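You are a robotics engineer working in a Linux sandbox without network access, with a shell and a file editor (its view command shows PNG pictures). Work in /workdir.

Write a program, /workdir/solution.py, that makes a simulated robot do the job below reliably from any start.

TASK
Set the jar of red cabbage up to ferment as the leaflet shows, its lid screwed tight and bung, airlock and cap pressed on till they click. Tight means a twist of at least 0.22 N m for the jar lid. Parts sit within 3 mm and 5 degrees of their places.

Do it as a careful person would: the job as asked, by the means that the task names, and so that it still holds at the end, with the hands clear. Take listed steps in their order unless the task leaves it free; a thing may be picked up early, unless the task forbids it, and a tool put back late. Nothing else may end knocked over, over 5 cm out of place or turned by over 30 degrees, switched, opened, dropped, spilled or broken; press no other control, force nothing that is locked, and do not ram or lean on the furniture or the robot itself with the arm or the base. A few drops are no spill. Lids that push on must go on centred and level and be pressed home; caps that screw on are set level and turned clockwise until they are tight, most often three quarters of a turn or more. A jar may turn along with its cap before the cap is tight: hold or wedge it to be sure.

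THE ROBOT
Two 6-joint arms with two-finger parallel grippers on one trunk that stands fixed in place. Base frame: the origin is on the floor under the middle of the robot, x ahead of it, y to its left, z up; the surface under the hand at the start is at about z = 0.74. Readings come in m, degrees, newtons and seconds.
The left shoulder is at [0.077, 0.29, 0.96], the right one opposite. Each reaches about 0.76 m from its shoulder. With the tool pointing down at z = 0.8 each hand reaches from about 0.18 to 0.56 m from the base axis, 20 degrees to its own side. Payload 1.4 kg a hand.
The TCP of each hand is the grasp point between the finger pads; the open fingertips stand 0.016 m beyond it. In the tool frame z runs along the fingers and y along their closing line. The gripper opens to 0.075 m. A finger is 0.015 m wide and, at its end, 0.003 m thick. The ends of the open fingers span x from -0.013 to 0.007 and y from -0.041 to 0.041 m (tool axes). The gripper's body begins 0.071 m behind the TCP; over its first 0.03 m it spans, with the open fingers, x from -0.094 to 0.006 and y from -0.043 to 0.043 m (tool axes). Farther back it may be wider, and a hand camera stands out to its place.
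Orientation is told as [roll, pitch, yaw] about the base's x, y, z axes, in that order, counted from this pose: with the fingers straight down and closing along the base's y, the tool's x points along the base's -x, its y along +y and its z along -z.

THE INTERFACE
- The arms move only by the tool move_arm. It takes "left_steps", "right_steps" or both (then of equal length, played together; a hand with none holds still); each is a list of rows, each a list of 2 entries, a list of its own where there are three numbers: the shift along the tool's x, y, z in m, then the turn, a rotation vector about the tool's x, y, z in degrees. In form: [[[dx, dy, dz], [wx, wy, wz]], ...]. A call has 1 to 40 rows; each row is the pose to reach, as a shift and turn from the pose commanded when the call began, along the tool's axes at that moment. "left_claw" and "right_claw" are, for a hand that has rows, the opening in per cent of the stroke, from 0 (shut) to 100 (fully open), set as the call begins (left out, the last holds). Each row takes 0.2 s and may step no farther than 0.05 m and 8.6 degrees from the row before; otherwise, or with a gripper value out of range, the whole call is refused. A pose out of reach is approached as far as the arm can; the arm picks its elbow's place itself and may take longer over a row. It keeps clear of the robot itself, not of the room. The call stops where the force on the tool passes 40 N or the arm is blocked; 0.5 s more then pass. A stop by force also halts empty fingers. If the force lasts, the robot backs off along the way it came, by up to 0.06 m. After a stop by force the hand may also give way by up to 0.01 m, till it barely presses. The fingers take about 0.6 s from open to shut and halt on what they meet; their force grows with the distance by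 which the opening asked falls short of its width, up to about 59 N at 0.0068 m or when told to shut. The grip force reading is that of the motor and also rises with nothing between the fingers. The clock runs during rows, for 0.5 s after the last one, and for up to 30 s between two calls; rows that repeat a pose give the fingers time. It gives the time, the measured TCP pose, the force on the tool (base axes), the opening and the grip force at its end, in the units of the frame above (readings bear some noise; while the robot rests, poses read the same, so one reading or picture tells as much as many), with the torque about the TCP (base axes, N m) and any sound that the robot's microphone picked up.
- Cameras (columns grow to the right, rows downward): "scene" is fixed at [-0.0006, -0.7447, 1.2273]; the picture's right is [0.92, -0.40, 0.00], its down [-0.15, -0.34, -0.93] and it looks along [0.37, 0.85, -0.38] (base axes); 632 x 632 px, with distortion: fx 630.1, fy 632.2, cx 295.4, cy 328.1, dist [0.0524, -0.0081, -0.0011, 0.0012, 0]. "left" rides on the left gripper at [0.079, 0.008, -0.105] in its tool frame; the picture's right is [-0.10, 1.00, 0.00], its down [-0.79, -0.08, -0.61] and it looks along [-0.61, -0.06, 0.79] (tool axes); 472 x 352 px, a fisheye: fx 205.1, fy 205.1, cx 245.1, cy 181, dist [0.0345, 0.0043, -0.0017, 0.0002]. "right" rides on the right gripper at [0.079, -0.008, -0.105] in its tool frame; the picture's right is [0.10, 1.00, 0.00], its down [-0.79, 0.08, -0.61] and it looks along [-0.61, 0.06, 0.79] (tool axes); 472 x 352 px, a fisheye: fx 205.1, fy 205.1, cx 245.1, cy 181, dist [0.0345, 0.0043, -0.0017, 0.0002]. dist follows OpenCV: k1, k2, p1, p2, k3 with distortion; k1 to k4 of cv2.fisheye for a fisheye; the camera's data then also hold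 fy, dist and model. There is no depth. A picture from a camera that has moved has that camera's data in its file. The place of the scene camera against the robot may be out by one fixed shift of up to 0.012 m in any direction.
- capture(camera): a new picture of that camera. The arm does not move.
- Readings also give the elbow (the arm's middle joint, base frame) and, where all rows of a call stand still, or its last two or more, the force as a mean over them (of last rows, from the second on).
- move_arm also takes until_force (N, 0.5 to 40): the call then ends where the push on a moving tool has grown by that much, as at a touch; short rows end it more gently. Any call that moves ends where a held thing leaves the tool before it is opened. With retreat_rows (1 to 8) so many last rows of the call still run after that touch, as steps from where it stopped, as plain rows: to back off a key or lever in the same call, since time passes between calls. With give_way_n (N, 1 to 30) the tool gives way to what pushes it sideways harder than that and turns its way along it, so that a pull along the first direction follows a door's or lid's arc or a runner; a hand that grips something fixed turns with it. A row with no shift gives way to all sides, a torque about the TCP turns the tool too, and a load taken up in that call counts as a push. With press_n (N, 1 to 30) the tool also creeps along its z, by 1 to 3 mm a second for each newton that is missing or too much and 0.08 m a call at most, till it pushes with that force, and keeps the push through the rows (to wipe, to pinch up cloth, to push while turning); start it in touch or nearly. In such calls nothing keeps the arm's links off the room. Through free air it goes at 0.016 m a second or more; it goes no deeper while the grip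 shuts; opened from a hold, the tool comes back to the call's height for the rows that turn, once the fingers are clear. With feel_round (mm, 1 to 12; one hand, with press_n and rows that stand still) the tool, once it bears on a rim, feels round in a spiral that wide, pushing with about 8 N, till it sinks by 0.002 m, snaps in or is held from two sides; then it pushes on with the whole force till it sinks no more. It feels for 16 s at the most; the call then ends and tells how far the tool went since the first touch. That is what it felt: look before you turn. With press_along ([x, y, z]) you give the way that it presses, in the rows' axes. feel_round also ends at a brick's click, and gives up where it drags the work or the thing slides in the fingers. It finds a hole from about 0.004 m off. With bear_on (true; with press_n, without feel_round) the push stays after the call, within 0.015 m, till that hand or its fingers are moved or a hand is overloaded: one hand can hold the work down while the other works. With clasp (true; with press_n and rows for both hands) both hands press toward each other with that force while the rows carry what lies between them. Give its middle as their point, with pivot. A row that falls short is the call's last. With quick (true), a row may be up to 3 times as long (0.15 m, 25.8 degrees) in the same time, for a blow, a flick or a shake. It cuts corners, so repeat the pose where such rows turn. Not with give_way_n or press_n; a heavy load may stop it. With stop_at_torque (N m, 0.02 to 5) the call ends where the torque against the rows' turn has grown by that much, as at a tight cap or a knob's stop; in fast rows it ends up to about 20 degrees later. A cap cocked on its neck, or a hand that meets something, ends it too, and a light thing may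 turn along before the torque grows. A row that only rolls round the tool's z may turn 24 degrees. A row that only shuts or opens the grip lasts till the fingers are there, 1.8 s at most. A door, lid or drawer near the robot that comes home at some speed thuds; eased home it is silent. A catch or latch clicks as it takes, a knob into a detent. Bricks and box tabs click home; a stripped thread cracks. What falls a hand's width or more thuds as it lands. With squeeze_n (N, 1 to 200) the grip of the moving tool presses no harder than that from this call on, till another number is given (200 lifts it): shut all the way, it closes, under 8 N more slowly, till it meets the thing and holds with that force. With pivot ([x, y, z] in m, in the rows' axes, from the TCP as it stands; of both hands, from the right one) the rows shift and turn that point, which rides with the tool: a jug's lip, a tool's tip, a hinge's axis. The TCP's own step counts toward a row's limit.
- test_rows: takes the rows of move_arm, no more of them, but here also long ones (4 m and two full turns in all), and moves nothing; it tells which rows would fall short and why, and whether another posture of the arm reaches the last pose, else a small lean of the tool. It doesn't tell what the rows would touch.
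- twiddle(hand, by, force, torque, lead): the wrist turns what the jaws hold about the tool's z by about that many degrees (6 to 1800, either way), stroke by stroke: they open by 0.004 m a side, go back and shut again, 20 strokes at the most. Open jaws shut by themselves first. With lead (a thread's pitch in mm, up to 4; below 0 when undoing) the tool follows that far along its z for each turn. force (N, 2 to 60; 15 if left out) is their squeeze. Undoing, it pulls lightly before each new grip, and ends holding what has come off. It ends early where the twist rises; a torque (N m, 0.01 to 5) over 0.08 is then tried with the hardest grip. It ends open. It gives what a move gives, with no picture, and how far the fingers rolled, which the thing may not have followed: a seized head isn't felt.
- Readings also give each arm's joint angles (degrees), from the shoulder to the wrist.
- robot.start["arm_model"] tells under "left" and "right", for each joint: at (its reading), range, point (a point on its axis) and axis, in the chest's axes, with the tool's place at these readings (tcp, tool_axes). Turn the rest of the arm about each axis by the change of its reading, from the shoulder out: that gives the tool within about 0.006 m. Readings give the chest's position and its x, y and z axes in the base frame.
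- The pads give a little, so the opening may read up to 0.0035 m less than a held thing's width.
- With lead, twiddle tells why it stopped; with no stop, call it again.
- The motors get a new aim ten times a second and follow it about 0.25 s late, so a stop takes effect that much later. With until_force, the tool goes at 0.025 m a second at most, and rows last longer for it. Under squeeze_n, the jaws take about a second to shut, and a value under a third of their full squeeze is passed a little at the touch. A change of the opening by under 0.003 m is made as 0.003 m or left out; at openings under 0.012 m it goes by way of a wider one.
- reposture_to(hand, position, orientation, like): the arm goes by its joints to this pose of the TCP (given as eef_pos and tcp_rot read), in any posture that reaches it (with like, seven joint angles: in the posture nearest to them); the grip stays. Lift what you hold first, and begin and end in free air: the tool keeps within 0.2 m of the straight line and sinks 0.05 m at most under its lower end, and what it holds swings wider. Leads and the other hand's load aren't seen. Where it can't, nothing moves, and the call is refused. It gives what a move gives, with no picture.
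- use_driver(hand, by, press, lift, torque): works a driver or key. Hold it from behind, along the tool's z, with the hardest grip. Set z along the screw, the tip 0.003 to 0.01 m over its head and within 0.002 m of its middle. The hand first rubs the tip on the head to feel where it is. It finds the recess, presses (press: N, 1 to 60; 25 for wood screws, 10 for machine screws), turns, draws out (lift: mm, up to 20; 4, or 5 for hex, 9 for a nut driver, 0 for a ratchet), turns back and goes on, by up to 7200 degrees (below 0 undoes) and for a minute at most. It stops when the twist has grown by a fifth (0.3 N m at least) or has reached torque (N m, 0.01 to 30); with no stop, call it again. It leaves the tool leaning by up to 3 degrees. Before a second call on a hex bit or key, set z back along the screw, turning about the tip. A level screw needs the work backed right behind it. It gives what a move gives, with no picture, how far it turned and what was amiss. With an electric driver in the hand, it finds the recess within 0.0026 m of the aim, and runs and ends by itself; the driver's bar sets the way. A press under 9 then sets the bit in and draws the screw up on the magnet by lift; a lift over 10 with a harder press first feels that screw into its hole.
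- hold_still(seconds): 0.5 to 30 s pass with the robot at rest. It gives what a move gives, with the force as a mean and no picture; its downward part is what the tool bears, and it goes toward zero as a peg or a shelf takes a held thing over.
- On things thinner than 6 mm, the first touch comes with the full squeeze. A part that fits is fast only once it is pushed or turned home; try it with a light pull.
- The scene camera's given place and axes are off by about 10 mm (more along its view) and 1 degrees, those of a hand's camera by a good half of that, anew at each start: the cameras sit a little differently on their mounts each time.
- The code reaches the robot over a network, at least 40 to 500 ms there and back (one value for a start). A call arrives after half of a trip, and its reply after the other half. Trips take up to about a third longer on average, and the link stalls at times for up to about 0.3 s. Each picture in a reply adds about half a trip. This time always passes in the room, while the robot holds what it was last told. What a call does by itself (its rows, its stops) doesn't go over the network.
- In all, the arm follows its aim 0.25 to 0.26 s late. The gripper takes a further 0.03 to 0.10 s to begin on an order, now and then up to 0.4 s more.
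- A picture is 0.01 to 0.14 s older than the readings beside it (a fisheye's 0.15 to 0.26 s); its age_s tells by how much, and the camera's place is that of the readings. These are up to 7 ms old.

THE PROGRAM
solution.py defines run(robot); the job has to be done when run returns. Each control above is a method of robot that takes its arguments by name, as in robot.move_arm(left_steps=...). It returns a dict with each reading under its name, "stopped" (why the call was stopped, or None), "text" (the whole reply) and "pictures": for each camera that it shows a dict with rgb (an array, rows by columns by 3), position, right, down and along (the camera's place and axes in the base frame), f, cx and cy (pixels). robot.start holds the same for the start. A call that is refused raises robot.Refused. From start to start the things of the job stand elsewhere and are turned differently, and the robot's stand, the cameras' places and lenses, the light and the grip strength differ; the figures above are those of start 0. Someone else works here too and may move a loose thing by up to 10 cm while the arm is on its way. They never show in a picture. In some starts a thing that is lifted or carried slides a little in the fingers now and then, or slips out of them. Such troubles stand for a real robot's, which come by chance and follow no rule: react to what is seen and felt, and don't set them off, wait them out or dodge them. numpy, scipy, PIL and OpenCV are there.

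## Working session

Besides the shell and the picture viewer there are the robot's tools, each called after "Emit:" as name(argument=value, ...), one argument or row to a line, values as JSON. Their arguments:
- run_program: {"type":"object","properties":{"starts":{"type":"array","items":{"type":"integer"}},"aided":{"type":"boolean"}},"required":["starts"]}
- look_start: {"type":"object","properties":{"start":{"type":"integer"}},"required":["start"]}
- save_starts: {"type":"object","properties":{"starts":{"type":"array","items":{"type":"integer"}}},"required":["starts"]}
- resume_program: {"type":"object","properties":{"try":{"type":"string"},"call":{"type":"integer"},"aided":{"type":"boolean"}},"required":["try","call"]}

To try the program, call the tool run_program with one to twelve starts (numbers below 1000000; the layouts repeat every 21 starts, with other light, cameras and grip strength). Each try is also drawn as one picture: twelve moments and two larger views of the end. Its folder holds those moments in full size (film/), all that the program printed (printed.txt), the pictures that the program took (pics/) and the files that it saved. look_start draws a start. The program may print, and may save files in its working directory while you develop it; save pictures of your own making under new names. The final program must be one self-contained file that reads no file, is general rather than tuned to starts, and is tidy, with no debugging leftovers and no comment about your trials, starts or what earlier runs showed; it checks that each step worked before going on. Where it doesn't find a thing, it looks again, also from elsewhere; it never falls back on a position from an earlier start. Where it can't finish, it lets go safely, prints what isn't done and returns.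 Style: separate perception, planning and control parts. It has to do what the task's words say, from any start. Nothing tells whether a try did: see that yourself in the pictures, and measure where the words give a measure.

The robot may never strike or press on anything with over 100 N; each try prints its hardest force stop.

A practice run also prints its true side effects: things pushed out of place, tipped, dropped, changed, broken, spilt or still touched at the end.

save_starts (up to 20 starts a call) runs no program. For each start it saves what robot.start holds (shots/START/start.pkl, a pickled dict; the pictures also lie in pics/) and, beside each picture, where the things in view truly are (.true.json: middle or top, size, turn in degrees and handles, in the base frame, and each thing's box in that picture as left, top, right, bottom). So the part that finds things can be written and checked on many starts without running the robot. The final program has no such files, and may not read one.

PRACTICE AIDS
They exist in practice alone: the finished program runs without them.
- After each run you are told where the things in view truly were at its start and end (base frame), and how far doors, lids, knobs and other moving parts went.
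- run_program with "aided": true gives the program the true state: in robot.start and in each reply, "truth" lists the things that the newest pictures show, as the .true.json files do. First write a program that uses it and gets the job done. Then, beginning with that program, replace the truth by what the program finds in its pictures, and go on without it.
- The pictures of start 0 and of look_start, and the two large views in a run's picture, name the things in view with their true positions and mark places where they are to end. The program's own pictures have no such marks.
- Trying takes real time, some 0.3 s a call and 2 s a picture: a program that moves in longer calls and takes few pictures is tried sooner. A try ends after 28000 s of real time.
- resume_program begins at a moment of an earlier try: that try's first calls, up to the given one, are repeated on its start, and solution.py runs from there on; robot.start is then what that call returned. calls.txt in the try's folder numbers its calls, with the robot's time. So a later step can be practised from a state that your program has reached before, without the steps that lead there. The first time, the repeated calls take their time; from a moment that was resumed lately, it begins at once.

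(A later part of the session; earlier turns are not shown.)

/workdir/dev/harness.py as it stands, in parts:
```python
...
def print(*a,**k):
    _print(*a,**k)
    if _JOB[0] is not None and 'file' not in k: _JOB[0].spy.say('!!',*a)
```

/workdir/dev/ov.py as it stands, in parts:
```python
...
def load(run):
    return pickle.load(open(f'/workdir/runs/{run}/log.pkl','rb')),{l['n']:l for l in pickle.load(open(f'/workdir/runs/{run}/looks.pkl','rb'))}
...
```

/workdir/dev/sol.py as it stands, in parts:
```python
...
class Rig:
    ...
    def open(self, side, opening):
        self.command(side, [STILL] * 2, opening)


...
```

View /workdir/runs/028_start9/film.png

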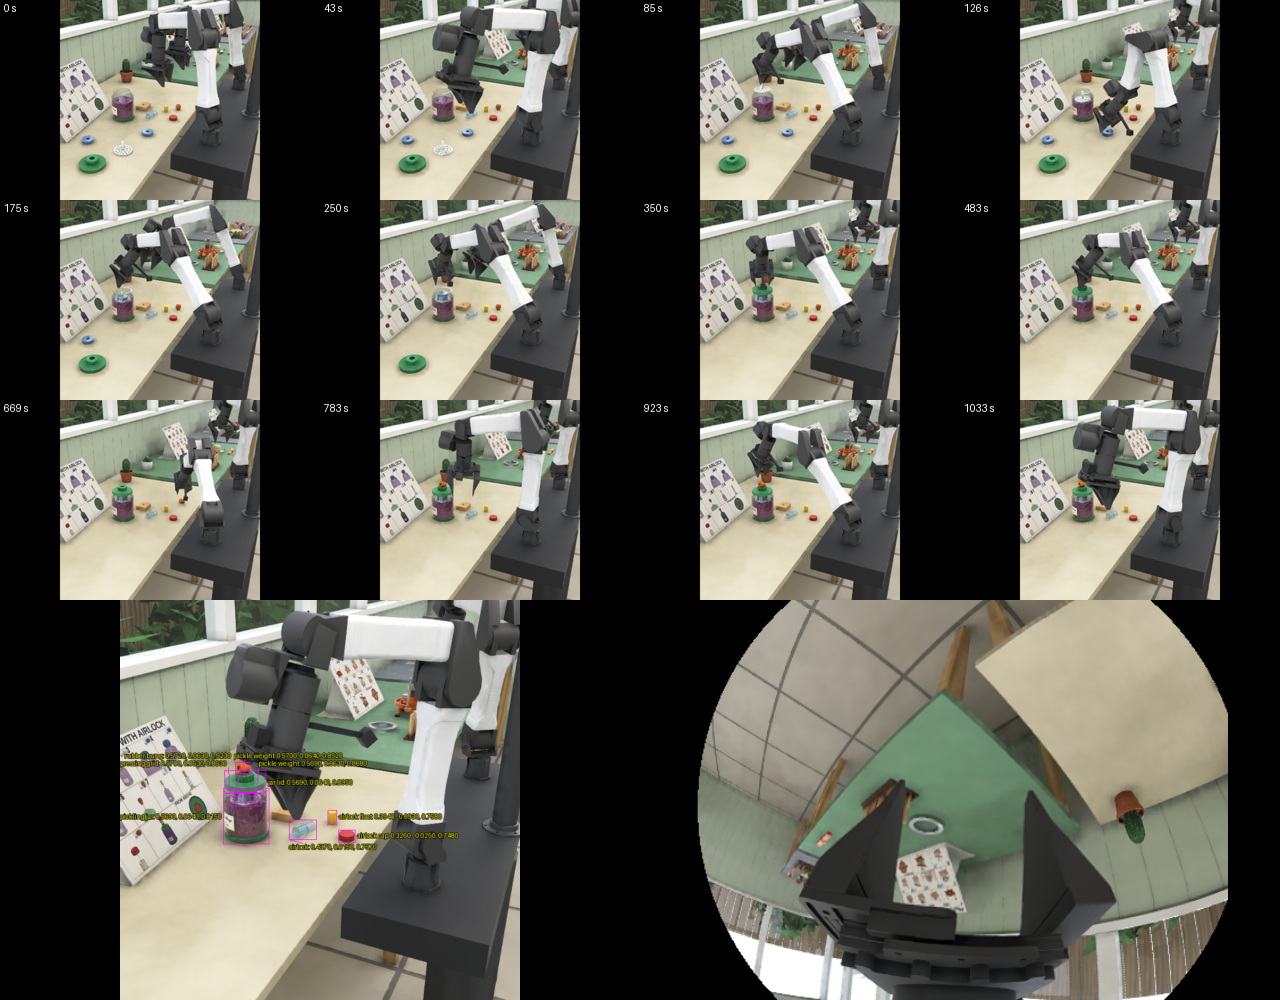

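```bash
cd /workdir; sed -n 455,700p runs/028_start9/trace.txt | cut -c1-230
```

```text
== checkpoint lid 327
===== bung
-- grasp bung left
#328 t538 move r n21 d[ 286.9    5.1 -394.7]  -> p[ 228.5 -494.8 1059.1] F[ 0.6 -0.7  0.6] M[-0.04, 0.02, 0.04] w75.0 g0  
#329 t542 move l n17 d[ 159.4 -287.8   56.4] {'left_claw': 58.67} -> p[ 344.3 -138.4  807.2] F[ 0.2 -0.5  0.1] M[-0.02, 0.03, 0.04] w44.0 g0  
#330 capture left
   seen l.bung:0/131 l.float:121/121 l.airlock:19/30
!! Fitting the bung: the bung isn't where it was.
-- recover
#331 t544 move l n3 d[-1.2  0.2  1.5]  -> p[ 345.3 -139.3  806.7] F[-1.   1.4  0.2] M[0.01, 0.0, 0.01] w44.0 g0  
#332 t546 move l n7 d[-30.9  -0.1 -38.3]  -> p[ 345.1 -139.1  853.8] F[-0.3 -0.4 -0.9] M[-0.02, -0.03, 0.02] w44.0 g0  
#333 t548 move r n3 d[-0.6  1.9  0.9]  -> p[ 228.6 -494.7 1059.1] F[-0.3  0.7 -0.8] M[0.0, -0.02, -0.01] w75.0 g0  
-- scan
#334 t552 move l n16 d[  82.    46.5 -319. ] {'left_claw': 100.0} -> p[ 257.4  114.7 1050.9] F[-0.8  0.5 -0.4] M[0.02, 0.04, -0.01] w75.0 g0  
#335 capture left
#336 t555 move l n9 d[-56.3  78.5  -4.6] {'left_claw': 100.0} -> p[ 353.   109.4 1061.5] F[-1.4  1.  -1.3] M[0.02, 0.0, 0.01] w75.0 g0  
#337 capture left
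#338 t558 move l n10 d[ 29.7 203.5   3.5] {'left_claw': 100.0} -> p[ 390.3  312.4 1051.1] F[ 0.5 -0.1  0.3] M[0.01, 0.02, 0.04] w75.0 g0  
#339 capture left
#340 t561 move l n12 d[105.4  51.3 -23.7] {'left_claw': 100.0} -> p[ 310.   401.6 1049.1] F[0.7 0.1 0.3] M[-0.01, 0.06, -0.03] w75.0 g0  
#341 capture left
#342 t564 move l n8 d[  9.9 127.1 -12.9]  -> p[ 222.4  494.7 1061.9] F[0.3 0.4 0.3] M[0.04, 0.03, -0.01] w75.0 g0  
#343 t568 move r n19 d[263.3 267.2 -61.1] {'right_claw': 100.0} -> p[ 255.9 -117.1 1050.2] F[-1.  -0.5 -0.6] M[0.03, 0.01, 0.0] w75.0 g0  
#344 capture right
#345 t571 move r n9 d[-58.1 -78.3  -4.8] {'right_claw': 100.0} -> p[ 351.3 -108.7 1060.4] F[-1.  -0.9 -1.1] M[0.0, 0.02, 0.03] w75.0 g0  
#346 capture right
#347 t574 move r n10 d[  29.1 -204.1    2.4] {'right_claw': 100.0} -> p[ 391.7 -311.6 1049.4] F[ 1.6 -0.2  0.5] M[0.02, -0.01, -0.02] w75.0 g0  
#348 capture right
#349 t578 move r n12 d[106.2 -51.2 -24.3] {'right_claw': 100.0} -> p[ 310.5 -401.4 1051. ] F[-0.3  0.3 -0.3] M[-0.01, 0.0, -0.02] w75.0 g0  
#350 capture right
#351 t581 move r n8 d[  10.2 -127.3  -12.3]  -> p[ 223.4 -494.3 1060.1] F[ 0.4 -0.3  0.2] M[-0.01, 0.0, -0.04] w75.0 g0  
-- grasp bung left
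#352 t591 move l n38 d[ 509.7 -528.9  124. ] {'left_claw': 58.67} -> p[ 334.8 -197.   810.3] F[-0.6  1.   0.8] M[0.01, -0.01, 0.03] w44.0 g0  
#353 capture left
   seen l.bung:55/131 l.float:73/77
-- has_moved bung
#354 t594 move l n5 d[19.  -0.1 17.8]  -> p[ 331.9 -194.   784. ] F[ 0.1 -0.1  0.9] M[0.03, 0.03, 0.01] w44.0 g0  
#355 capture left
   seen l.bung:65/148 l.float:104/119
-- has_moved bung
#356 t598 move l n4 d[ 8.8 -0.6 10.3]  -> p[ 330.9 -192.5  769.8] F[-0.3  0.5  0.3] M[-0.04, 0.02, 0.0] w44.0 g0  
#357 t599 move l n3 d[-0.7  0.1  0.2]  -> p[ 330.9 -193.3  770.5] F[-0.4  0.8  0.1] M[-0.06, 0.0, 0.01] w44.0 g0  
#358 t602 move l n3 d[0. 0. 0.] {'squeeze_n': 25, 'left_claw': 0.0} -> p[ 332.1 -193.5  770.8] F[ 0.3 -0.2  0.2] M[0.0, -0.03, -0.05] w0.0 g29 STOP stopped in row 3 (left hand): the held thing left the tool; the commanded pose is 
!! Fitting the bung: the left arm was stopped: stopped in row 3 (left hand): the held thing left the tool; the commanded pose is now the measured one.
-- recover
#359 t603 move l n3 d[ 0. -0.  0.]  -> p[ 332.2 -193.8  771.3] F[-0.2  0.7 -0.1] M[0.01, -0.01, -0.03] w0.0 g28  
#360 t604 move l n2 d[0. 0. 0.] {'left_claw': 21.33} -> p[ 332.4 -193.6  771.3] F[-0.1  0.  -0.1] M[0.03, 0.02, -0.03] w16.0 g0  
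#361 t606 move l n7 d[-31.8   1.6 -39. ]  -> p[ 332.7 -192.8  819.4] F[-0.4  0.2 -0.7] M[0.02, -0.02, 0.0] w16.0 g0  
#362 t608 move r n3 d[ 0.7  0.2 -0.3]  -> p[ 223.3 -493.8 1060.4] F[ 0.6 -0.4  0.6] M[0.01, 0.01, -0.01] w75.0 g0  
-- grasp bung left
#363 t609 move l n4 d[ 8.1 -1.3  9.6] {'left_claw': 58.67} -> p[ 331.4 -193.8  809.7] F[-0.2  0.8  0.7] M[0.03, 0.0, 0.01] w44.0 g0  
#364 capture left
   seen l.bung:0/128 l.float:107/116
-- has_moved bung
!! Fitting the bung: the bung isn't where it was.
-- recover
#365 t612 move l n3 d[-1.9  0.1 -0.1]  -> p[ 332.3 -194.9  810.2] F[-0.7  2.1  0.2] M[0.0, 0.0, -0.03] w44.0 g0  
#366 t614 move l n7 d[-31.6   0.8 -38.8]  -> p[ 331.6 -193.4  858.7] F[ 0.1 -0.2 -0.6] M[-0.02, -0.05, 0.0] w44.0 g0  
#367 t616 move r n3 d[ 0.4  0.1 -0.2]  -> p[ 223.3 -493.9 1060.5] F[-0.   0.1 -0.1] M[0.0, -0.03, -0.03] w75.0 g0  
-- scan
#368 t620 move l n17 d[ 129.2  186.6 -361.5] {'left_claw': 100.0} -> p[ 337.1  183.9 1060.6] F[ 0.  -0.2  0. ] M[-0.01, 0.01, 0.0] w75.0 g0  
#369 capture left
#370 t623 move l n9 d[-0.4 98.7 -9.9] {'left_claw': 100.0} -> p[ 430.7  214.1 1069.9] F[-0.7  0.4 -0.3] M[-0.03, 0.0, 0.01] w75.0 g0  
#371 capture left
#372 t626 move l n11 d[-36.5 145.5   5.7] {'left_claw': 100.0} -> p[ 540.1  316.3 1078.2] F[ 0.6 -0.1  0.2] M[-0.02, -0.01, 0.0] w75.0 g0  
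#373 capture left
#374 t630 move l n16 d[ 93.1 155.7 -53. ] {'left_claw': 100.0} -> p[ 394.1  435.3 1059.3] F[-0.2 -0.1 -0.7] M[0.0, 0.01, -0.01] w75.0 g0  
#375 capture left
#376 t634 move l n12 d[117.6 -16.3 -50.3] {'left_claw': 100.0} -> p[ 282.9  501.1 1059.9] F[0.2 0.5 0.5] M[0.02, 0.01, 0.01] w75.0 g0  
#377 capture left
#378 t636 move l n8 d[ 52.8  17.  -19.8]  -> p[ 225.4  495.6 1060.9] F[-0.3 -0.3 -0.4] M[0.01, 0.03, 0.0] w75.0 g0  
#379 t642 move r n21 d[161.2 285.9 -42.7] {'right_claw': 100.0} -> p[ 335.7 -183.9 1060. ] F[-1.3 -0.1 -1.3] M[0.01, 0.01, 0.0] w75.0 g0  
#380 capture right
#381 t644 move r n9 d[ -0.5 -99.3 -10. ] {'right_claw': 100.0} -> p[ 429.6 -214.7 1070. ] F[-0.6 -0.3 -0.5] M[-0.04, -0.04, 0.02] w75.0 g0  
#382 capture right
#383 t648 move r n11 d[ -37.3 -145.5    6. ] {'right_claw': 100.0} -> p[ 539.  -314.9 1077.6] F[ 0.3  0.2 -0. ] M[0.0, -0.01, 0.01] w75.0 g0  
#384 capture right
#385 t652 move r n16 d[  92.4 -156.3  -52.6] {'right_claw': 100.0} -> p[ 394.9 -434.2 1061.4] F[-0.6  0.5 -0.7] M[0.01, 0.03, -0.05] w75.0 g0  
#386 capture right
#387 t656 move r n12 d[118.5  16.1 -49.9] {'right_claw': 100.0} -> p[ 282.8 -500.7 1059.3] F[ 0.3 -0.6  0.5] M[-0.01, -0.01, 0.01] w75.0 g0  
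#388 capture right
#389 t658 move r n7 d[ 52.5 -17.3 -20.1]  -> p[ 225.2 -494.6 1061.3] F[ 0.7 -0.5  0.6] M[0.04, 0.0, -0.02] w75.0 g0  
-- grasp bung left
#390 t669 move l n38 d[ 518.3 -568.5  121.7] {'left_claw': 58.67} -> p[ 359.2 -227.4  809.2] F[-1.7  2.2  0.4] M[0.03, 0.01, 0.01] w44.0 g0  
#391 capture left
   seen l.bung:29/130
-- has_moved bung
#392 t672 move l n5 d[21.5 -0.6 15.8]  -> p[ 356.2 -224.9  783.2] F[-0.2  0.2  0.5] M[0.02, 0.0, 0.02] w44.0 g0  
#393 capture left
   seen l.bung:24/150
-- has_moved bung
#394 t675 move l n4 d[ 8.2 -0.2  8.7]  -> p[ 356.5 -226.2  771.1] F[-0.8  1.2  0.3] M[0.01, 0.02, 0.03] w44.0 g0  
#395 t677 move l n3 d[ 0.6  0.1 -0.5]  -> p[ 356.6 -225.4  769.9] F[ 0.1 -0.3  0.4] M[0.01, 0.01, 0.0] w44.0 g0  
#396 t679 move l n3 d[0. 0. 0.] {'squeeze_n': 25, 'left_claw': 0.0} -> p[ 356.6 -225.2  770.1] F[0.  0.2 0.4] M[-0.01, -0.03, -0.01] w25.8 g22  
#397 t681 move l n6 d[-25.5   0.6 -26.9]  -> p[ 357.  -224.7  804.4] F[ 0.4 -0.6 -1.1] M[-0.01, -0.03, 0.01] w25.8 g21  
#398 capture left
   seen l.bung:41/126
   held bung true[-214. -292.   47.] tilt88 est[-215.3 -293.4   49.5] tilt0.8 err[-1.3 -1.4  2.5] inhand [ 1.9 -0.1  6.2] sd [1.2 0.2 1.8]
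-- bring bung
#399 t685 move l n16 d[  17.5  288.1 -282.2]  -> p[ 507.8   94.7 1000.9] F[ 1.4 -0.6  0.4] M[-0.01, -0.01, 0.02] w25.8 g22  
#400 capture left
   seen l.cab:12/73 l.jar:0/28 l.lid:147/173 l.bung:41/132
   held bung true[-61.  28. 249.] tilt89 est[-61.8  29.5 249.2] tilt0.5 err[-0.8  1.5  0.2] inhand [ 2.  -0.1  5.8] sd [1.1 0.2 1.6]
#401 t688 move l n6 d[-23.6   0.7  77.7]  -> p[570.4  67.6 961.7] F[-1.9  0.6 -0.5] M[0.03, 0.03, 0.04] w25.8 g22  
#402 t693 move r n23 d[182.4 501.   74.6] {'right_claw': 100.0} -> p[508.2 -53.4 942.1] F[-1.   0.1  0.1] M[0.01, -0.04, 0.0] w75.0 g0  
#403 capture left
#404 capture right
   seen l.cab:5/33 l.lid:173/179 l.bung:41/132 r.cab:27/144 r.jar:20/52 r.lid:111/180 r.bung:11/69 r.airlock:19/27
   held bung true[  1.   0. 210.] tilt89 est[  1.3  -0.5 209.7] tilt1.6 err[ 0.3 -0.5 -0.3] inhand [ 1.1 -0.2  6.4] sd [0.4 0.2 0.6]
-- enter bung
#405 t696 move l n4 d[13.2  1.4 12.4]  -> p[570.9  68.3 942.5] F[ 0.7 -0.5 -0.2] M[0.01, -0.01, -0.02] w29.4 g27  
#406 t697 move l n3 d[-0.4 -0.3 -0.4]  -> p[570.7  66.9 942.7] F[ 2.1 -0.9  0.1] M[-0.03, 0.0, 0.01] w29.5 g27  
#407 t699 move l n3 d[-0.2  0.4 -0.5]  -> p[570.7  66.9 942.7] F[ 1.4 -0.  -0.1] M[-0.01, 0.03, 0.02] w29.5 g27  
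#408 t700 move l n3 d[-0.2  0.4 -0.5]  -> p[570.7  67.9 944.1] F[ 1.4 -0.8 -0.6] M[0.02, 0.01, 0.0] w29.5 g27  
#409 capture left
#410 capture right
   seen l.cab:18/47 l.lid:189/204 l.bung:25/162 r.cab:14/144 r.jar:22/51 r.lid:109/174 r.bung:4/63 r.airlock:19/27
   held bung true[  2.   0. 192.] tilt90 est[  2.1   0.2 191.9] tilt0.8 err[ 0.1  0.2 -0.1] inhand [ 0.7 -0.2  6.8] sd [0.3 0.2 0.4]
#411 t702 move l n3 d[ 0.1 -0.9 -0.4]  -> p[569.2  67.  943.4] F[ 2.4 -0.8  0. ] M[0.03, -0.01, -0.04] w29.5 g26  
#412 t704 move l n3 d[-0.5  0.2 -0. ]  -> p[570.2  67.4 943.4] F[ 0.3 -0.3 -0.6] M[-0.02, 0.03, -0.01] w29.5 g27  
#413 capture left
#414 capture right
   seen l.cab:18/47 l.lid:170/206 l.bung:24/164 r.cab:20/140 r.jar:19/51 r.lid:112/174 r.bung:3/63 r.airlock:19/27
   held bung true[  1.   1. 191.] tilt89 est[  1.9   0.5 190.7] tilt0.3 err[ 0.9 -0.5 -0.3] inhand [ 0.7 -0.3  6.8] sd [0.3 0.2 0.4]
#415 t706 move l n3 d[-0.4 -0.8 -0.4]  -> p[570.2  67.3 944.5] F[ 0.2 -0.1 -0.9] M[0.02, -0.01, 0.0] w29.5 g26  
#416 t708 move l n3 d[ 0.1 -0.4  0. ]  -> p[569.9  66.4 945.5] F[ 0.1  0.3 -0.5] M[0.02, 0.01, 0.03] w29.5 g27  
#417 capture left
#418 capture right
   seen l.cab:18/46 l.lid:188/207 l.bung:25/160 r.cab:17/143 r.jar:20/51 r.lid:118/172 r.bung:5/63 r.airlock:19/27
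   held bung true[  2.   0. 193.] tilt90 est[  1.8   0.2 193.2] tilt0.6 err[-0.2  0.2  0.2] inhand [ 0.5 -0.3  6.6] sd [0.3 0.2 0.4]
#419 t710 move l n3 d[ 1.  -0.9  1.1]  -> p[569.3  66.1 943.2] F[ 2.2 -1.2 -0.1] M[0.01, 0.05, 0.02] w29.5 g27  
#420 capture left
#421 capture right
   seen l.cab:17/48 l.lid:187/203 l.bung:25/162 r.cab:19/141 r.jar:21/50 r.lid:104/168 r.bung:4/62 r.airlock:19/27
   held bung true[  1.  -1. 191.] tilt90 est[  1.1  -1.  190.7] tilt0.4 err[ 0.1 -0.  -0.3] inhand [ 0.5 -0.3  6.8] sd [0.3 0.2 0.4]
#422 t712 move l n5 d[6.1 0.9 5.3]  -> p[569.7  66.3 936.6] F[-0.1  0.   1.9] M[0.01, 0.05, 0.04] w29.5 g26  
#423 capture left
#424 capture right
   seen l.cab:23/53 l.lid:139/213 l.bung:27/129 r.cab:22/144 r.jar:21/51 r.lid:103/169 r.bung:2/39 r.airlock:19/27
   held bung true[  1.  -2. 185.] tilt90 est[  1.2  -1.5 184.9] tilt0.1 err[ 0.2  0.5 -0.1] inhand [ 0.4 -0.4  6.7] sd [0.3 0.2 0.4]
-- press_home bung
#425 t715 move l n3 d[0. 0. 0.] {'squeeze_n': 40, 'left_claw': 0.0} -> p[569.8  66.4 936.7] F[ 0.4 -0.3  1.7] M[0.05, 0.05, -0.02] w29.4 g34  
#426 t716 move l n3 d[ 3.   0.  -0.2]  -> p[569.8  66.4 936.3] F[-1.2  0.4  0.6] M[0.0, -0.01, 0.02] w29.4 g34  
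#427 t718 move l n3 d[3.6 0.  0.4]  -> p[569.7  66.6 936. ] F[-1.4  0.9  1.2] M[0.01, 0.0, 0.02] w29.4 g35  
#428 t719 move l n3 d[3.6 0.  0.4]  -> p[569.6  66.9 935.8] F[ 0.7 -0.5  4.5] M[0.07, 0.0, 0.0] w29.4 g34  
#429 t720 move l n3 d[ 8.7  0.  -1.1]  -> p[568.9  66.4 935.1] F[ 1.  -0.4  3.1] M[-0.01, -0.05, 0.01] w29.4 g34  
#430 t722 move l n3 d[6.4 0.1 1.6]  -> p[569.3  67.2 934.5] F[-0.2 -0.3  7.5] M[0.07, -0.05, 0.03] w29.4 g34  
#431 t723 move l n3 d[ 9.2  0.  -1.7]  -> p[568.6  66.9 934.1] F[-0.1 -0.1  6.8] M[0.04, -0.06, 0.03] w29.4 g35  
#432 t724 move l n3 d[6.7 0.1 1.2]  -> p[567.7  67.6 932.9] F[-0.7 -0.3  9.3] M[0.08, -0.15, 0.01] w29.4 g34  
#433 t726 move l n3 d[ 7.9  0.  -0.2]  -> p[567.2  68.2 931.7] F[-0.7  0.  12.5] M[0.16, -0.04, 0.01] w29.4 g34  
#434 t727 move l n3 d[ 8.2  0.  -0.6]  -> p[566.7  68.2 931.5] F[ 0.5 -0.6 10.7] M[0.09, -0.13, -0.01] w29.4 g34  
#435 t728 move l n3 d[5.5 0.  1.9]  -> p[566.4  68.6 930.6] F[-0.8 -0.3 14.7] M[0.1, -0.12, 0.02] w29.4 g34  
#436 t730 move l n3 d[ 8.8  0.  -1.3]  -> p[565.9  68.8 930.2] F[ 1.3 -1.1 15.3] M[0.09, -0.14, -0.02] w29.4 g35  
#437 t731 move l n3 d[ 3.6 -0.2  1. ]  -> p[565.   69.7 928.5] F[ 0.4 -0.7 17.4] M[0.13, -0.2, -0.02] w29.4 g34  
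#438 t732 move l n3 d[ 5.1 -0.2  0.8]  -> p[564.2  69.1 926.7] F[ 0.2 -0.6 18.9] M[0.11, -0.14, 0.01] w29.4 g34  
#439 t734 move l n3 d[ 4.8 -0.1  1.2]  -> p[564.2  69.6 925.9] F[-0.9 -0.4 20.2] M[0.17, -0.19, 0.03] w29.4 g34  
#440 t735 move l n3 d[ 6.8 -0.1  0.5]  -> p[564.1  69.6 924.7] F[ 0.1 -0.9 20.7] M[0.14, -0.22, 0.02] w29.4 g34  
#441 t736 move l n3 d[ 4.1 -0.4  1.4]  -> p[564.4  69.1 922.6] F[ 0.5 -0.9 20.8] M[0.17, -0.2, 0.04] w29.3 g34  
#442 t738 move l n3 d[ 2.5 -0.3  2.4]  -> p[564.1  69.3 921.1] F[-0.1 -1.1 20.6] M[0.1, -0.33, 0.01] w29.3 g34  
#443 t739 move l n3 d[ 3.4 -0.7  2.1]  -> p[563.9  69.2 918.4] F[-0.2 -1.  23.2] M[0.17, -0.26, 0.03] w29.3 g34  
#444 t740 move l n3 d[ 4.  -0.6  1.2]  -> p[563.5  68.7 917.9] F[-1.8  0.2 25.1] M[0.21, -0.32, 0.0] w29.3 g34  
#445 t743 move l n8 d[-103.4    0.9  -32.9]  -> p[571.2  65.5 938.8] F[ 0.8 -0.1 -0.7] M[-0.04, -0.03, -0.02] w29.3 g34  
#446 t744 move l n2 d[0. 0. 0.] {'left_claw': 45.33} -> p[569.9  65.6 938.2] F[ 1.4 -0.8 -0.3] M[0.03, 0.03, -0.01] w34.3 g0  
#447 t746 move l n6 d[-30.2  -1.4 -26.5]  -> p[570.1  65.1 977.7] F[-1.2  0.3 -1.1] M[0.0, -0.03, -0.02] w34.3 g0  
-- press_again bung
-- grasp bung left
#448 t752 move r n23 d[ 168.2   14.2 -511.8]  -> p[ 227.1 -496.3 1060.1] F[ 0.2  0.  -0.5] M[-0.03, -0.03, 0.01] w75.0 g0  
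#449 t755 move l n12 d[-1.3  1.2 -2.4] {'left_claw': 58.67} -> p[568.   67.6 980.5] F[ 0.2  0.  -0.1] M[-0.03, -0.01, 0.03] w44.2 g0  
#450 capture left
   seen l.cab:3/39 l.lid:100/122 l.bung:12/102
#451 t757 move l n5 d[14.5  0.6 21.4]  -> p[569.3  67.2 955.8] F[-1.2  0.5 -0.5] M[0.01, 0.0, 0.0] w44.2 g0  
#452 capture left
   seen l.cab:2/53 l.lid:119/132 l.bung:9/141
#453 t759 move l n4 d[ 7.7  0.4 10.8]  -> p[568.2  67.9 941.4] F[ 3.  -1.3  0.3] M[-0.03, 0.04, 0.03] w44.2 g0  
#454 t762 move l n3 d[0. 0. 0.] {'squeeze_n': 25, 'left_claw': 0.0} -> p[572.6  65.7 945. ] F[ 1.2 -0.6  1.5] M[0.01, 0.02, -0.03] w16.0 g22  
!! Fitting the bung: the fingers missed the bung.
-- recover
#455 t763 move l n3 d[-5.7 -0.6 -0.2]  -> p[572.8  65.4 945.8] F[ 0.3 -0.3 -0.3] M[0.0, 0.03, 0.02] w16.0 g22  
#456 t764 move l n2 d[0. 0. 0.] {'left_claw': 42.67} -> p[572.8  65.3 945.7] F[-0.1 -0.  -0.2] M[0.03, -0.02, 0.02] w32.1 g0  
#457 t766 move l n7 d[-29.3  -0.7 -41.7]  -> p[572.2  64.6 997.7] F[-0.9  0.3  0.5] M[-0.01, 0.02, -0.02] w32.1 g0  
#458 t768 move r n3 d[-1.1  0.9  0.1]  -> p[ 226.9 -496.5 1060.4] F[-0.1 -0.4 -0.1] M[-0.02, -0.03, 0.01] w75.0 g0  
#459 capture left
#460 capture right
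   seen l.cab:1/25 l.lid:88/115 l.bung:6/113
-- scan
#461 t773 move l n17 d[ 297.7  -61.  -211. ] {'left_claw': 100.0} -> p[212.3 138.  999.4] F[ 0.2 -0.3  0.2] M[-0.02, -0.01, -0.02] w74.8 g0  
#462 capture left
#463 t776 move l n9 d[ -1.4  90.4 -10.3] {'left_claw': 100.0} -> p[ 298.8  119.5 1010.5] F[-0.8  0.7 -0.6] M[0.02, -0.01, 0.02] w74.8 g0  
#464 capture left
#465 t779 move l n11 d[-35.9 130.7  -0.5] {'left_claw': 100.0} -> p[ 430.9  149.8 1020.5] F[-1.5  0.8 -0.7] M[-0.02, 0.0, -0.04] w74.8 g0  
#466 capture left
#467 t783 move l n16 d[112.8 118.  -41.7] {'left_claw': 100.0} -> p[ 340.3  289.6 1000.7] F[ 0.8 -0.5  0.5] M[-0.02, -0.02, 0.06] w74.8 g0  
#468 capture left
#469 t787 move l n12 d[ 97.2 -34.3 -22.2] {'left_claw': 100.0} -> p[ 269.2  368.1 1000. ] F[ 0.4 -0.1  0.2] M[0.02, -0.01, -0.07] w74.8 g0  
#470 capture left
#471 t790 move l n12 d[ 48.9 121.2 -70. ]  -> p[ 223.4  497.2 1061.4] F[-0.7 -0.5 -1. ] M[0.02, -0.02, 0.02] w74.8 g0  
#472 t796 move r n25 d[290.2 217.1 -14.4] {'right_claw': 100.0} -> p[ 209.8 -140.4  998. ] F[0.4 0.6 0.3] M[0.0, -0.04, -0.03] w75.0 g0  
#473 capture right
#474 t799 move r n9 d[ -2.2 -91.9 -10.7] {'right_claw': 100.0} -> p[ 298.4 -119.8 1009.8] F[0.2 0.  0.4] M[-0.01, -0.01, 0.02] w75.0 g0  
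#475 capture right
#476 t802 move r n11 d[ -35.9 -130.9   -0.7] {'right_claw': 100.0} -> p[ 430.5 -150.1 1020.6] F[-0.1 -0.1  0.2] M[0.02, 0.02, 0.01] w75.0 g0  
#477 capture right
#478 t807 move r n16 d[ 112.4 -118.1  -41.4] {'right_claw': 100.0} -> p[ 339.5 -290.5  998.3] F[ 0.2  0.  -0.1] M[-0.02, 0.0, -0.03] w75.0 g0  
#479 capture right
#480 t810 move r n12 d[ 96.3  34.4 -23. ] {'right_claw': 100.0} -> p[ 268.1 -367.  1000.2] F[-0.  -0.3  0.1] M[0.01, 0.0, 0.02] w75.0 g0  
#481 capture right
#482 t814 move r n12 d[  48.3 -121.9  -70. ]  -> p[ 224.3 -495.9 1060.1] F[-0.6  0.9 -1.3] M[-0.02, -0.01, -0.02] w75.0 g0  
-- press_again bung
-- grasp bung left
#483 t820 move l n25 d[ 123.3 -540.5   50.5] {'left_claw': 58.67} -> p[568.6  66.2 978.9] F[-2.5  0.8 -0.9] M[-0.03, 0.0, 0.04] w43.7 g0  
#484 capture left
   seen l.cab:1/39 l.lid:93/120 l.bung:3/122
#485 t822 move l n5 d[13.5  1.5 20.7]  -> p[570.   68.4 952.6] F[ 1.6 -1.2  0.1] M[0.0, 0.01, 0.0] w43.7 g0  
#486 capture left
   seen l.cab:0/60 l.jar:0/18 l.lid:118/135 l.bung:6/136
#487 t824 move l n3 d[ 6.7 -0.5  8.9]  -> p[569.3  67.7 940.6] F[ 3.2 -1.2  0.5] M[-0.01, 0.0, -0.01] w43.7 g0  
#488 t826 move l n3 d[0. 0. 0.] {'squeeze_n': 25, 'left_claw': 0.0} -> p[569.7  67.3 942.5] F[ 0.8 -0.7  1.5] M[-0.01, 0.03, 0.04] w29.5 g22  
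-- press_home bung
#489 t827 move l n3 d[0. 0. 0.] {'squeeze_n': 40, 'left_claw': 0.0} -> p[570.   68.1 942.3] F[-0.  -0.   0.1] M[-0.03, 0.0, 0.01] w29.4 g34  
#490 t828 move l n3 d[2.6 0.7 0.9]  -> p[568.4  69.6 942. ] F[-0.3 -0.1  1.6] M[0.03, 0.06, 0.02] w29.4 g34  
#491 t830 move l n3 d[4.1 0.1 0.7]  -> p[568.1  68.7 941.7] F[ 0.1 -0.1  2.5] M[0.04, 0.03, 0.0] w29.4 g34  
#492 t831 move l n3 d[5.9 0.1 1.4]  -> p[567.7  68.6 941.3] F[-0.7  0.1  2.6] M[-0.03, -0.06, -0.01] w29.4 g34  
#493 t832 move l n3 d[5.4 0.1 1.8]  -> p[567.4  68.6 940.5] F[ 1.5 -0.7  7.1] M[0.1, -0.03, 0.01] w29.4 g34  
#494 t834 move l n3 d[3.9 0.  0.9]  -> p[567.9  69.6 940.1] F[-1.9  1.2  6.6] M[0.05, -0.06, -0.02] w29.4 g33  
#495 t835 move l n3 d[6.1 0.4 1.9]  -> p[568.   69.  938.9] F[ 0.5 -0.5 10.6] M[0.08, -0.05, 0.02] w29.3 g34  
#496 t837 move l n3 d[ 4.6 -0.1  1.1]  -> p[567.8  69.3 938.1] F[-1.4  0.4 11.1] M[0.09, -0.05, 0.01] w29.3 g33  
#497 t838 move l n3 d[5.1 0.1 1.9]  -> p[567.9  69.2 936.7] F[ 0.3 -0.3 12.3] M[0.1, -0.09, -0.01] w29.3 g33  
#498 t839 move l n3 d[ 3.1 -0.1  2.2]  -> p[568.5  68.8 935.4] F[ 0.7 -1.  15. ] M[0.13, -0.09, 0.02] w29.3 g33  
#499 t841 move l n3 d[ 1.8 -0.7  1.9]  -> p[568.3  67.8 934.3] F[-2.2  0.6 16.4] M[0.14, -0.11, 0.01] w29.3 g33  
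#500 t842 move l n3 d[5.3 0.1 1.8]  -> p[568.6  67.8 933.4] F[-1.4 -0.  17.4] M[0.14, -0.09, 0.03] w29.3 g33  
#501 t843 move l n3 d[5.2 0.1 1.8]  -> p[569.5  66.8 931.7] F[-1.  -0.4 18.5] M[0.18, -0.16, 0.03] w29.3 g33  
#502 t845 move l n3 d[ 3.5 -0.4  2.3]  -> p[569.9  66.7 929.3] F[-0.2 -0.9 18.2] M[0.23, -0.11, 0.01] w29.3 g34  
#503 t846 move l n3 d[ 0.5 -0.9  3.4]  -> p[570.7  65.4 926.5] F[-0.6 -0.9 19.7] M[0.22, -0.12, 0.0] w29.5 g34  
#504 t847 move l n3 d[ 1.5 -1.   2.9]  -> p[570.5  64.6 925.7] F[-2.9  0.3 22.6] M[0.19, -0.16, 0.04] w29.5 g34  
#505 t849 move l n3 d[6.2 0.2 1. ]  -> p[569.8  65.1 924.9] F[-0.6 -0.9 23.8] M[0.3, -0.19, 0.0] w29.5 g34  
#506 t850 move l n3 d[ 1.9 -1.1  2. ]  -> p[569.7  64.8 921.5] F[-1.6 -0.5 24.4] M[0.23, -0.19, 0.06] w29.5 g35  
#507 t851 move l n3 d[ 1.4 -0.8  3.5]  -> p[569.3  64.3 919.2] F[-3.   0.4 24.9] M[0.23, -0.28, 0.02] w29.5 g34  
#508 t853 move l n3 d[3.9 0.2 2.7]  -> p[569.2  64.3 918.4] F[-3.8  0.9 28.3] M[0.26, -0.23, 0.04] w29.5 g34  
#509 t854 move l n5 d[-67.4   2.7 -41. ]  -> p[570.6  68.2 938.3] F[-1.5  0.8 -0.2] M[-0.01, 0.01, 0.0] w29.5 g34  
#510 t856 move l n2 d[0. 0. 0.] {'left_claw': 45.33} -> p[570.1  68.7 937.1] F[ 1.1 -0.4 -0.4] M[-0.02, 0.0, 0.01] w33.6 g0  
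#511 t858 move l n6 d[-22.2   0.6 -33.3]  -> p[569.5  69.3 978.7] F[-2.7  0.9 -0.7] M[-0.01, -0.03, 0.02] w33.6 g0  
#512 t863 move r n23 d[184.1 503.5  73.1] {'right_claw': 100.0} -> p[508.4 -51.1 941.9] F[-1.5 -0.1  0.2] M[-0.01, 0.02, 0.0] w75.0 g0  
!! Fitting the bung: the bung didn't click.
-- recover
#513 t864 move l n3 d[-0.3  0.2 -0.8]  -> p[570.6  69.2 979.7] F[-2.4  1.  -0.7] M[0.03, 0.02, -0.01] w33.6 g0  
#514 t866 move l n7 d[-21.6   0.5 -37.8]  -> p[ 566.5   71.1 1025.5] F[-0.8  0.5  0.5] M[-0.04, -0.03, 0.0] w33.6 g0  
```

```bash
cd /workdir; cat > /tmp/a.py <<'E'
import pickle,sys
log=pickle.load(open('runs/028_start9/log.pkl','rb'))
last=None
for i,(n,kw,r) in enumerate(log[:400]):
    for x in r.get('truth') or []:
        if x['name']=='rubber bung':
            k=(x['centre'],x['tilt'])
            if k!=last: print(i,n,r.get('t'),{a:b for a,b in x.items() if a not in('name',)}, r.get('heard'))
            last=k
for i in range(325,362): 
    if log[i][2].get('heard'): print(i,log[i][2]['heard'])
E
python3 /tmp/a.py; cat dev/ov.py | head -50; cat src/28_survey.py
```

```text
0 start 0.0 {'centre': [0.341, -0.142, 0.755], 'size': [0.028, 0.028, 0.03], 'yaw': 169.0, 'tilt': 0, 'foot_top_z': [0.74, 0.77]} None
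329 move_arm 542.4 {'centre': [0.332, -0.204, 0.754], 'size': [0.028, 0.028, 0.03], 'yaw': 172.0, 'tilt': 90, 'foot_top_z': [0.74, 0.768]} None
358 move_arm 601.5 {'centre': [0.35, -0.229, 0.753], 'size': [0.028, 0.028, 0.03], 'yaw': -84.0, 'tilt': 69, 'foot_top_z': [0.731, 0.776]} None
359 move_arm 602.8 {'centre': [0.353, -0.233, 0.753], 'size': [0.028, 0.028, 0.03], 'yaw': -74.0, 'tilt': 68, 'foot_top_z': [0.73, 0.777]} None
394 move_arm 675.2 {'centre': [0.352, -0.232, 0.753], 'size': [0.028, 0.028, 0.03], 'yaw': -74.0, 'tilt': 69, 'foot_top_z': [0.729, 0.777]} None
396 move_arm 678.8 {'centre': [0.355, -0.228, 0.754], 'size': [0.028, 0.028, 0.03], 'yaw': -62.0, 'tilt': 88, 'foot_top_z': [0.734, 0.775]} None
397 move_arm 680.8 {'centre': [0.355, -0.228, 0.787], 'size': [0.028, 0.028, 0.03], 'yaw': -62.0, 'tilt': 88, 'foot_top_z': [0.767, 0.808]} None
399 move_arm 685.2 {'centre': [0.508, 0.092, 0.989], 'size': [0.028, 0.028, 0.03], 'yaw': -27.0, 'tilt': 89, 'foot_top_z': [0.968, 1.009]} None
import sys,pickle
sys.path.insert(0,'/workdir/dev')
from sol import *
np.set_printoptions(precision=2,suppress=True,linewidth=190)
def world_from(d):
    w=World();w.__dict__.update(pickle.loads(pickle.dumps(d)));th=w.things;w.things={}
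    for n,x in th.items():
        t=Thing(x['kind'],x['pose']);t.__dict__.update(x);w.things[n]=t
    return w
def load(run):
    return pickle.load(open(f'/workdir/runs/{run}/log.pkl','rb')),{l['n']:l for l in pickle.load(open(f'/workdir/runs/{run}/looks.pkl','rb'))}
def moment(log,l,when='after'):
    w=world_from(l[when]);views={}
    for k,c in enumerate(l['cams'][::-1]):
        v=View(log[l['n']-k][2]['pictures'][c]);v.balance(l['white'][c]);views[c]=v
    m=Moment(l['q'],views);w.aim_views(m);return w,m
def canvas(v,sc): return cv2.resize(v.rgb[...,::-1],None,fx=sc,fy=sc,interpolation=cv2.INTER_CUBIC)
def dots(im,px,sc,col):
    for p in px:
        p=((p+0.5)*sc-0.5)
        if 0<=p[0]<im.shape[1]-1 and 0<=p[1]<im.shape[0]-1: im[int(round(p[1])),int(round(p[0]))]=col
if __name__=='__main__':
    run,sc,crop,cols=sys.argv[1],int(sys.argv[2]),list(map(int,sys.argv[3].split(','))),int(sys.argv[4]);log,looks=load(run);ims=[]
    for n in sys.argv[5:]:
        w,m=moment(log,looks[int(n)])
        for c,v in m.views.items():
            im=canvas(v,sc)
            for name,t in w.things.items():
                T=inverse(v.pose)@w.pose_of(name,m.q)
                for k in w.things[name].looks:
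                    dots(im,outline(v,SHAPES[k],T)[1],sc,(0,255,255))
                if name=='jar':
                    for r,z in((0.043,.15),(0.048,.15)): dots(im,v.pixels_of(carry(T,rim_points(r,z,90)[0])),sc,(0,0,255))
            im=im[crop[1]*sc:crop[3]*sc,crop[0]*sc:crop[2]*sc].copy();cv2.putText(im,f'{n} {c}',(4,14),0,0.5,(0,255,255),1);ims.append(im)
    while len(ims)%cols: ims.append(ims[0]*0)
    cv2.imwrite('/workdir/pics/m.png',np.vstack([np.hstack(ims[i:i+cols]) for i in range(0,len(ims),cols)]))
PARTS = ("grid", "weight 1", "weight 2", "lid", "bung", "airlock", "float", "cap")
MAP_STEP = 0.01
MAP_X, MAP_Y = np.meshgrid(np.arange(0.0, 1.1, MAP_STEP), np.arange(-0.8, 0.8, MAP_STEP), indexing="ij")
LEAFLET_WIDTH, LEAFLET_HEIGHT, LEAFLET_LEAN = 0.42, 0.265, 0.53


def best_places(sightings, count, radius):
    """The places on the table that most pictures agree on, from one list of blobs for each picture."""
    places = np.array([blob.place[:2] for blobs in sightings for blob in blobs]).reshape(-1, 2)
    votes = np.array([np.exp(-np.log(blob.size / 0.9) ** 2 / 0.15) for blobs in sightings for blob in blobs])
    found = []
    while len(found) < count and len(places):
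        closeness = np.exp(-((places[:, None] - places) ** 2).sum(2) / radius ** 2) * votes
        best = closeness[np.argmax(closeness.sum(1))]
        if best.sum() < 1.2:
            break
        found.append(best @ places / best.sum())
        keep = np.linalg.norm(places - found[-1], axis=1) > min(1.5 * radius, 0.07)
        places, votes = places[keep], votes[keep]
    return found


def build_map(world, moments):
    """Find the things that stand on the table, and calibrate the arms with them."""
    views = [view for moment in moments for view in moment.views.values()]
    names = [name for name in ("jar", "stand") + PARTS if name != "airlock"]
    for radius, tolerances in ((0.05, (25, 10, 4)), (0.02, (6, 3))):
        for moment in moments:
            world.aim_views(moment)
        blobs = {kind: {view: find_blobs(view, kind) for view in views} for kind in map(blob_kind, names)}
        world.things = {}
        for kind, sightings in blobs.items():
            group = [name for name in names if blob_kind(name) == kind]
            for name, place in zip(group, best_places(sightings.values(), len(group), radius)):
                world.put(name, standing(place), spread(50, 0.2, 0.1))

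        def measure(moment, camera, local, tolerance):
            view, terms = moment.views[camera], {}
            for name, T in local.items():
                expected = view.pixels_of(carry(T, UP * blob_height(blob_kind(name))))
                pixels = [blob.pixel for blob in blobs[blob_kind(name)][view]]
                if pixels:
                    pixel = min(pixels, key=lambda p: np.linalg.norm(p - expected))
                    terms[name] = blob_equations(view, name, pixel, tolerance * view.focal[0] / 205)
            return terms

        world.absorb(moments, measure, tolerances, keep=False)
    world.observe(moments)
    world.leaflet = find_leaflet(views)
    world.free_table = table_map(views)


def find_on_table(world, name, views):
    """The resting pose of a thing that best fits the patches of its colour; None if none does."""
    kind = blob_kind(name)
    taken = [middle_of(thing.kind, thing.pose)[:2] for other, thing in world.things.items()
             if other != name and thing.holder is None and thing.kind in LOOKALIKES.get(kind, ())]
    sightings = {view: [blob for blob in find_blobs(view, kind, 0.45, 1.7)
                        if all(length(blob.place[:2] - place) > 0.035 for place in taken)] for view in views}
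    best, found = 0.45, None
    for place in best_places(sightings.values(), 2, 0.02):
        patches = [(view, blob) for view, blobs in sightings.items() for blob in blobs
                   if length(blob.place[:2] - place) < 0.025]
        patches = sorted(patches, key=lambda patch: -patch[1].region.sum())[:5]
        for T, likelihood in resting_poses(kind, place) if patches else ():
            T, score = match_patches(kind, T, patches)
            if score * likelihood > best:
                best, found = score * likelihood, T
    return found


LOOKALIKES = {"airlock": ("weight", "grid"), "weight": ("weight",), "grid": ("airlock",), "lid": ("jar",)}


def resting_poses(kind, place):
    """The ways in which a thing may rest at a place, each with a weight for how likely it is."""
    if kind != "airlock":
        yield standing(place), 1.0
    if kind in ("bung", "airlock", "lid"):
        yield pose(rot_x(np.pi), np.r_[place, TABLE_Z + height_of(kind)]), 0.93
    if kind in ("bung", "airlock", "float", "cap", "weight"):
        for yaw in np.arange(0, 360 if len(SHAPES[kind]) > 1 else 180, 12) * DEG:
            yield lying(kind, place, yaw), 1.0 if kind == "airlock" else 0.93


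def match_patches(kind, T, patches):
    """Slide a pose over the table till its silhouettes lie on the patches; also how well they then agree."""
    shifts, height = [], TABLE_Z + blob_height(kind)
    for view, blob in patches:
        rows, columns = np.nonzero(silhouette(view, kind, T))
        if len(rows):
            shifts.append(blob.place - view.on_plane([columns.mean(), rows.mean()], height))
    T = shifted(T, np.median(shifts, 0))
    shapes = [(silhouette(view, kind, T) & ~view.robot, blob.region) for view, blob in patches]
    return T, np.mean([(shape & region).sum() / (shape | region).sum() for shape, region in shapes])


def map_layer(view, image, z):
    return view.sample(image, view.project(np.dstack([MAP_X, MAP_Y, np.full(MAP_X.shape, z)])))


def table_map(views):
    """For each cell of the map, whether it is table top."""
    table = sum(map_layer(view, view.table, TABLE_Z) for view in views)
    other = sum(map_layer(view, ~view.table & ~view.robot, TABLE_Z) for view in views)
    return table > 0.5 * other + 0.5


def find_leaflet(views):
    """Pose of the middle of the leaflet's lower edge, with x pointing to its back; None if it isn't seen."""
    papers = [cv2.morphologyEx(view.mask("paper").astype(np.uint8), cv2.MORPH_OPEN, np.ones((3, 3))) > 0
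              for view in views]
    layers = {}
    for height in (-0.02, 0.015, 0.07, 0.13, 0.19, 0.245):
        votes = [map_layer(view, paper, TABLE_Z + height) - map_layer(view, view.table, TABLE_Z + height)
                 for view, paper in zip(views, papers)]
        layers[height] = (np.mean(votes, 0) * np.sign(height)).astype(np.float32)
    best = (0.0, None)
    along = np.linspace(-0.5, 0.5, 40) * (LEAFLET_WIDTH - 0.02)
    for yaw in np.arange(-90, 91, 3) * DEG:
        score = 0
        for height, layer in layers.items():
            face = np.c_[np.full(40, height * LEAFLET_LEAN), along] @ rot_z(yaw)[:2, :2].T
            kernel = np.zeros((61, 61), np.float32)
            np.add.at(kernel, tuple(np.round(face / MAP_STEP).astype(int).T + 30), 1 / 40)
            score = score + cv2.filter2D(layer, -1, kernel, borderType=cv2.BORDER_CONSTANT)
        cell = np.unravel_index(np.argmax(score), score.shape)
        if score[cell] > best[0]:
            best = (score[cell], pose(rot_z(yaw), (MAP_X[cell], MAP_Y[cell], TABLE_Z)))
    return best[1]
```

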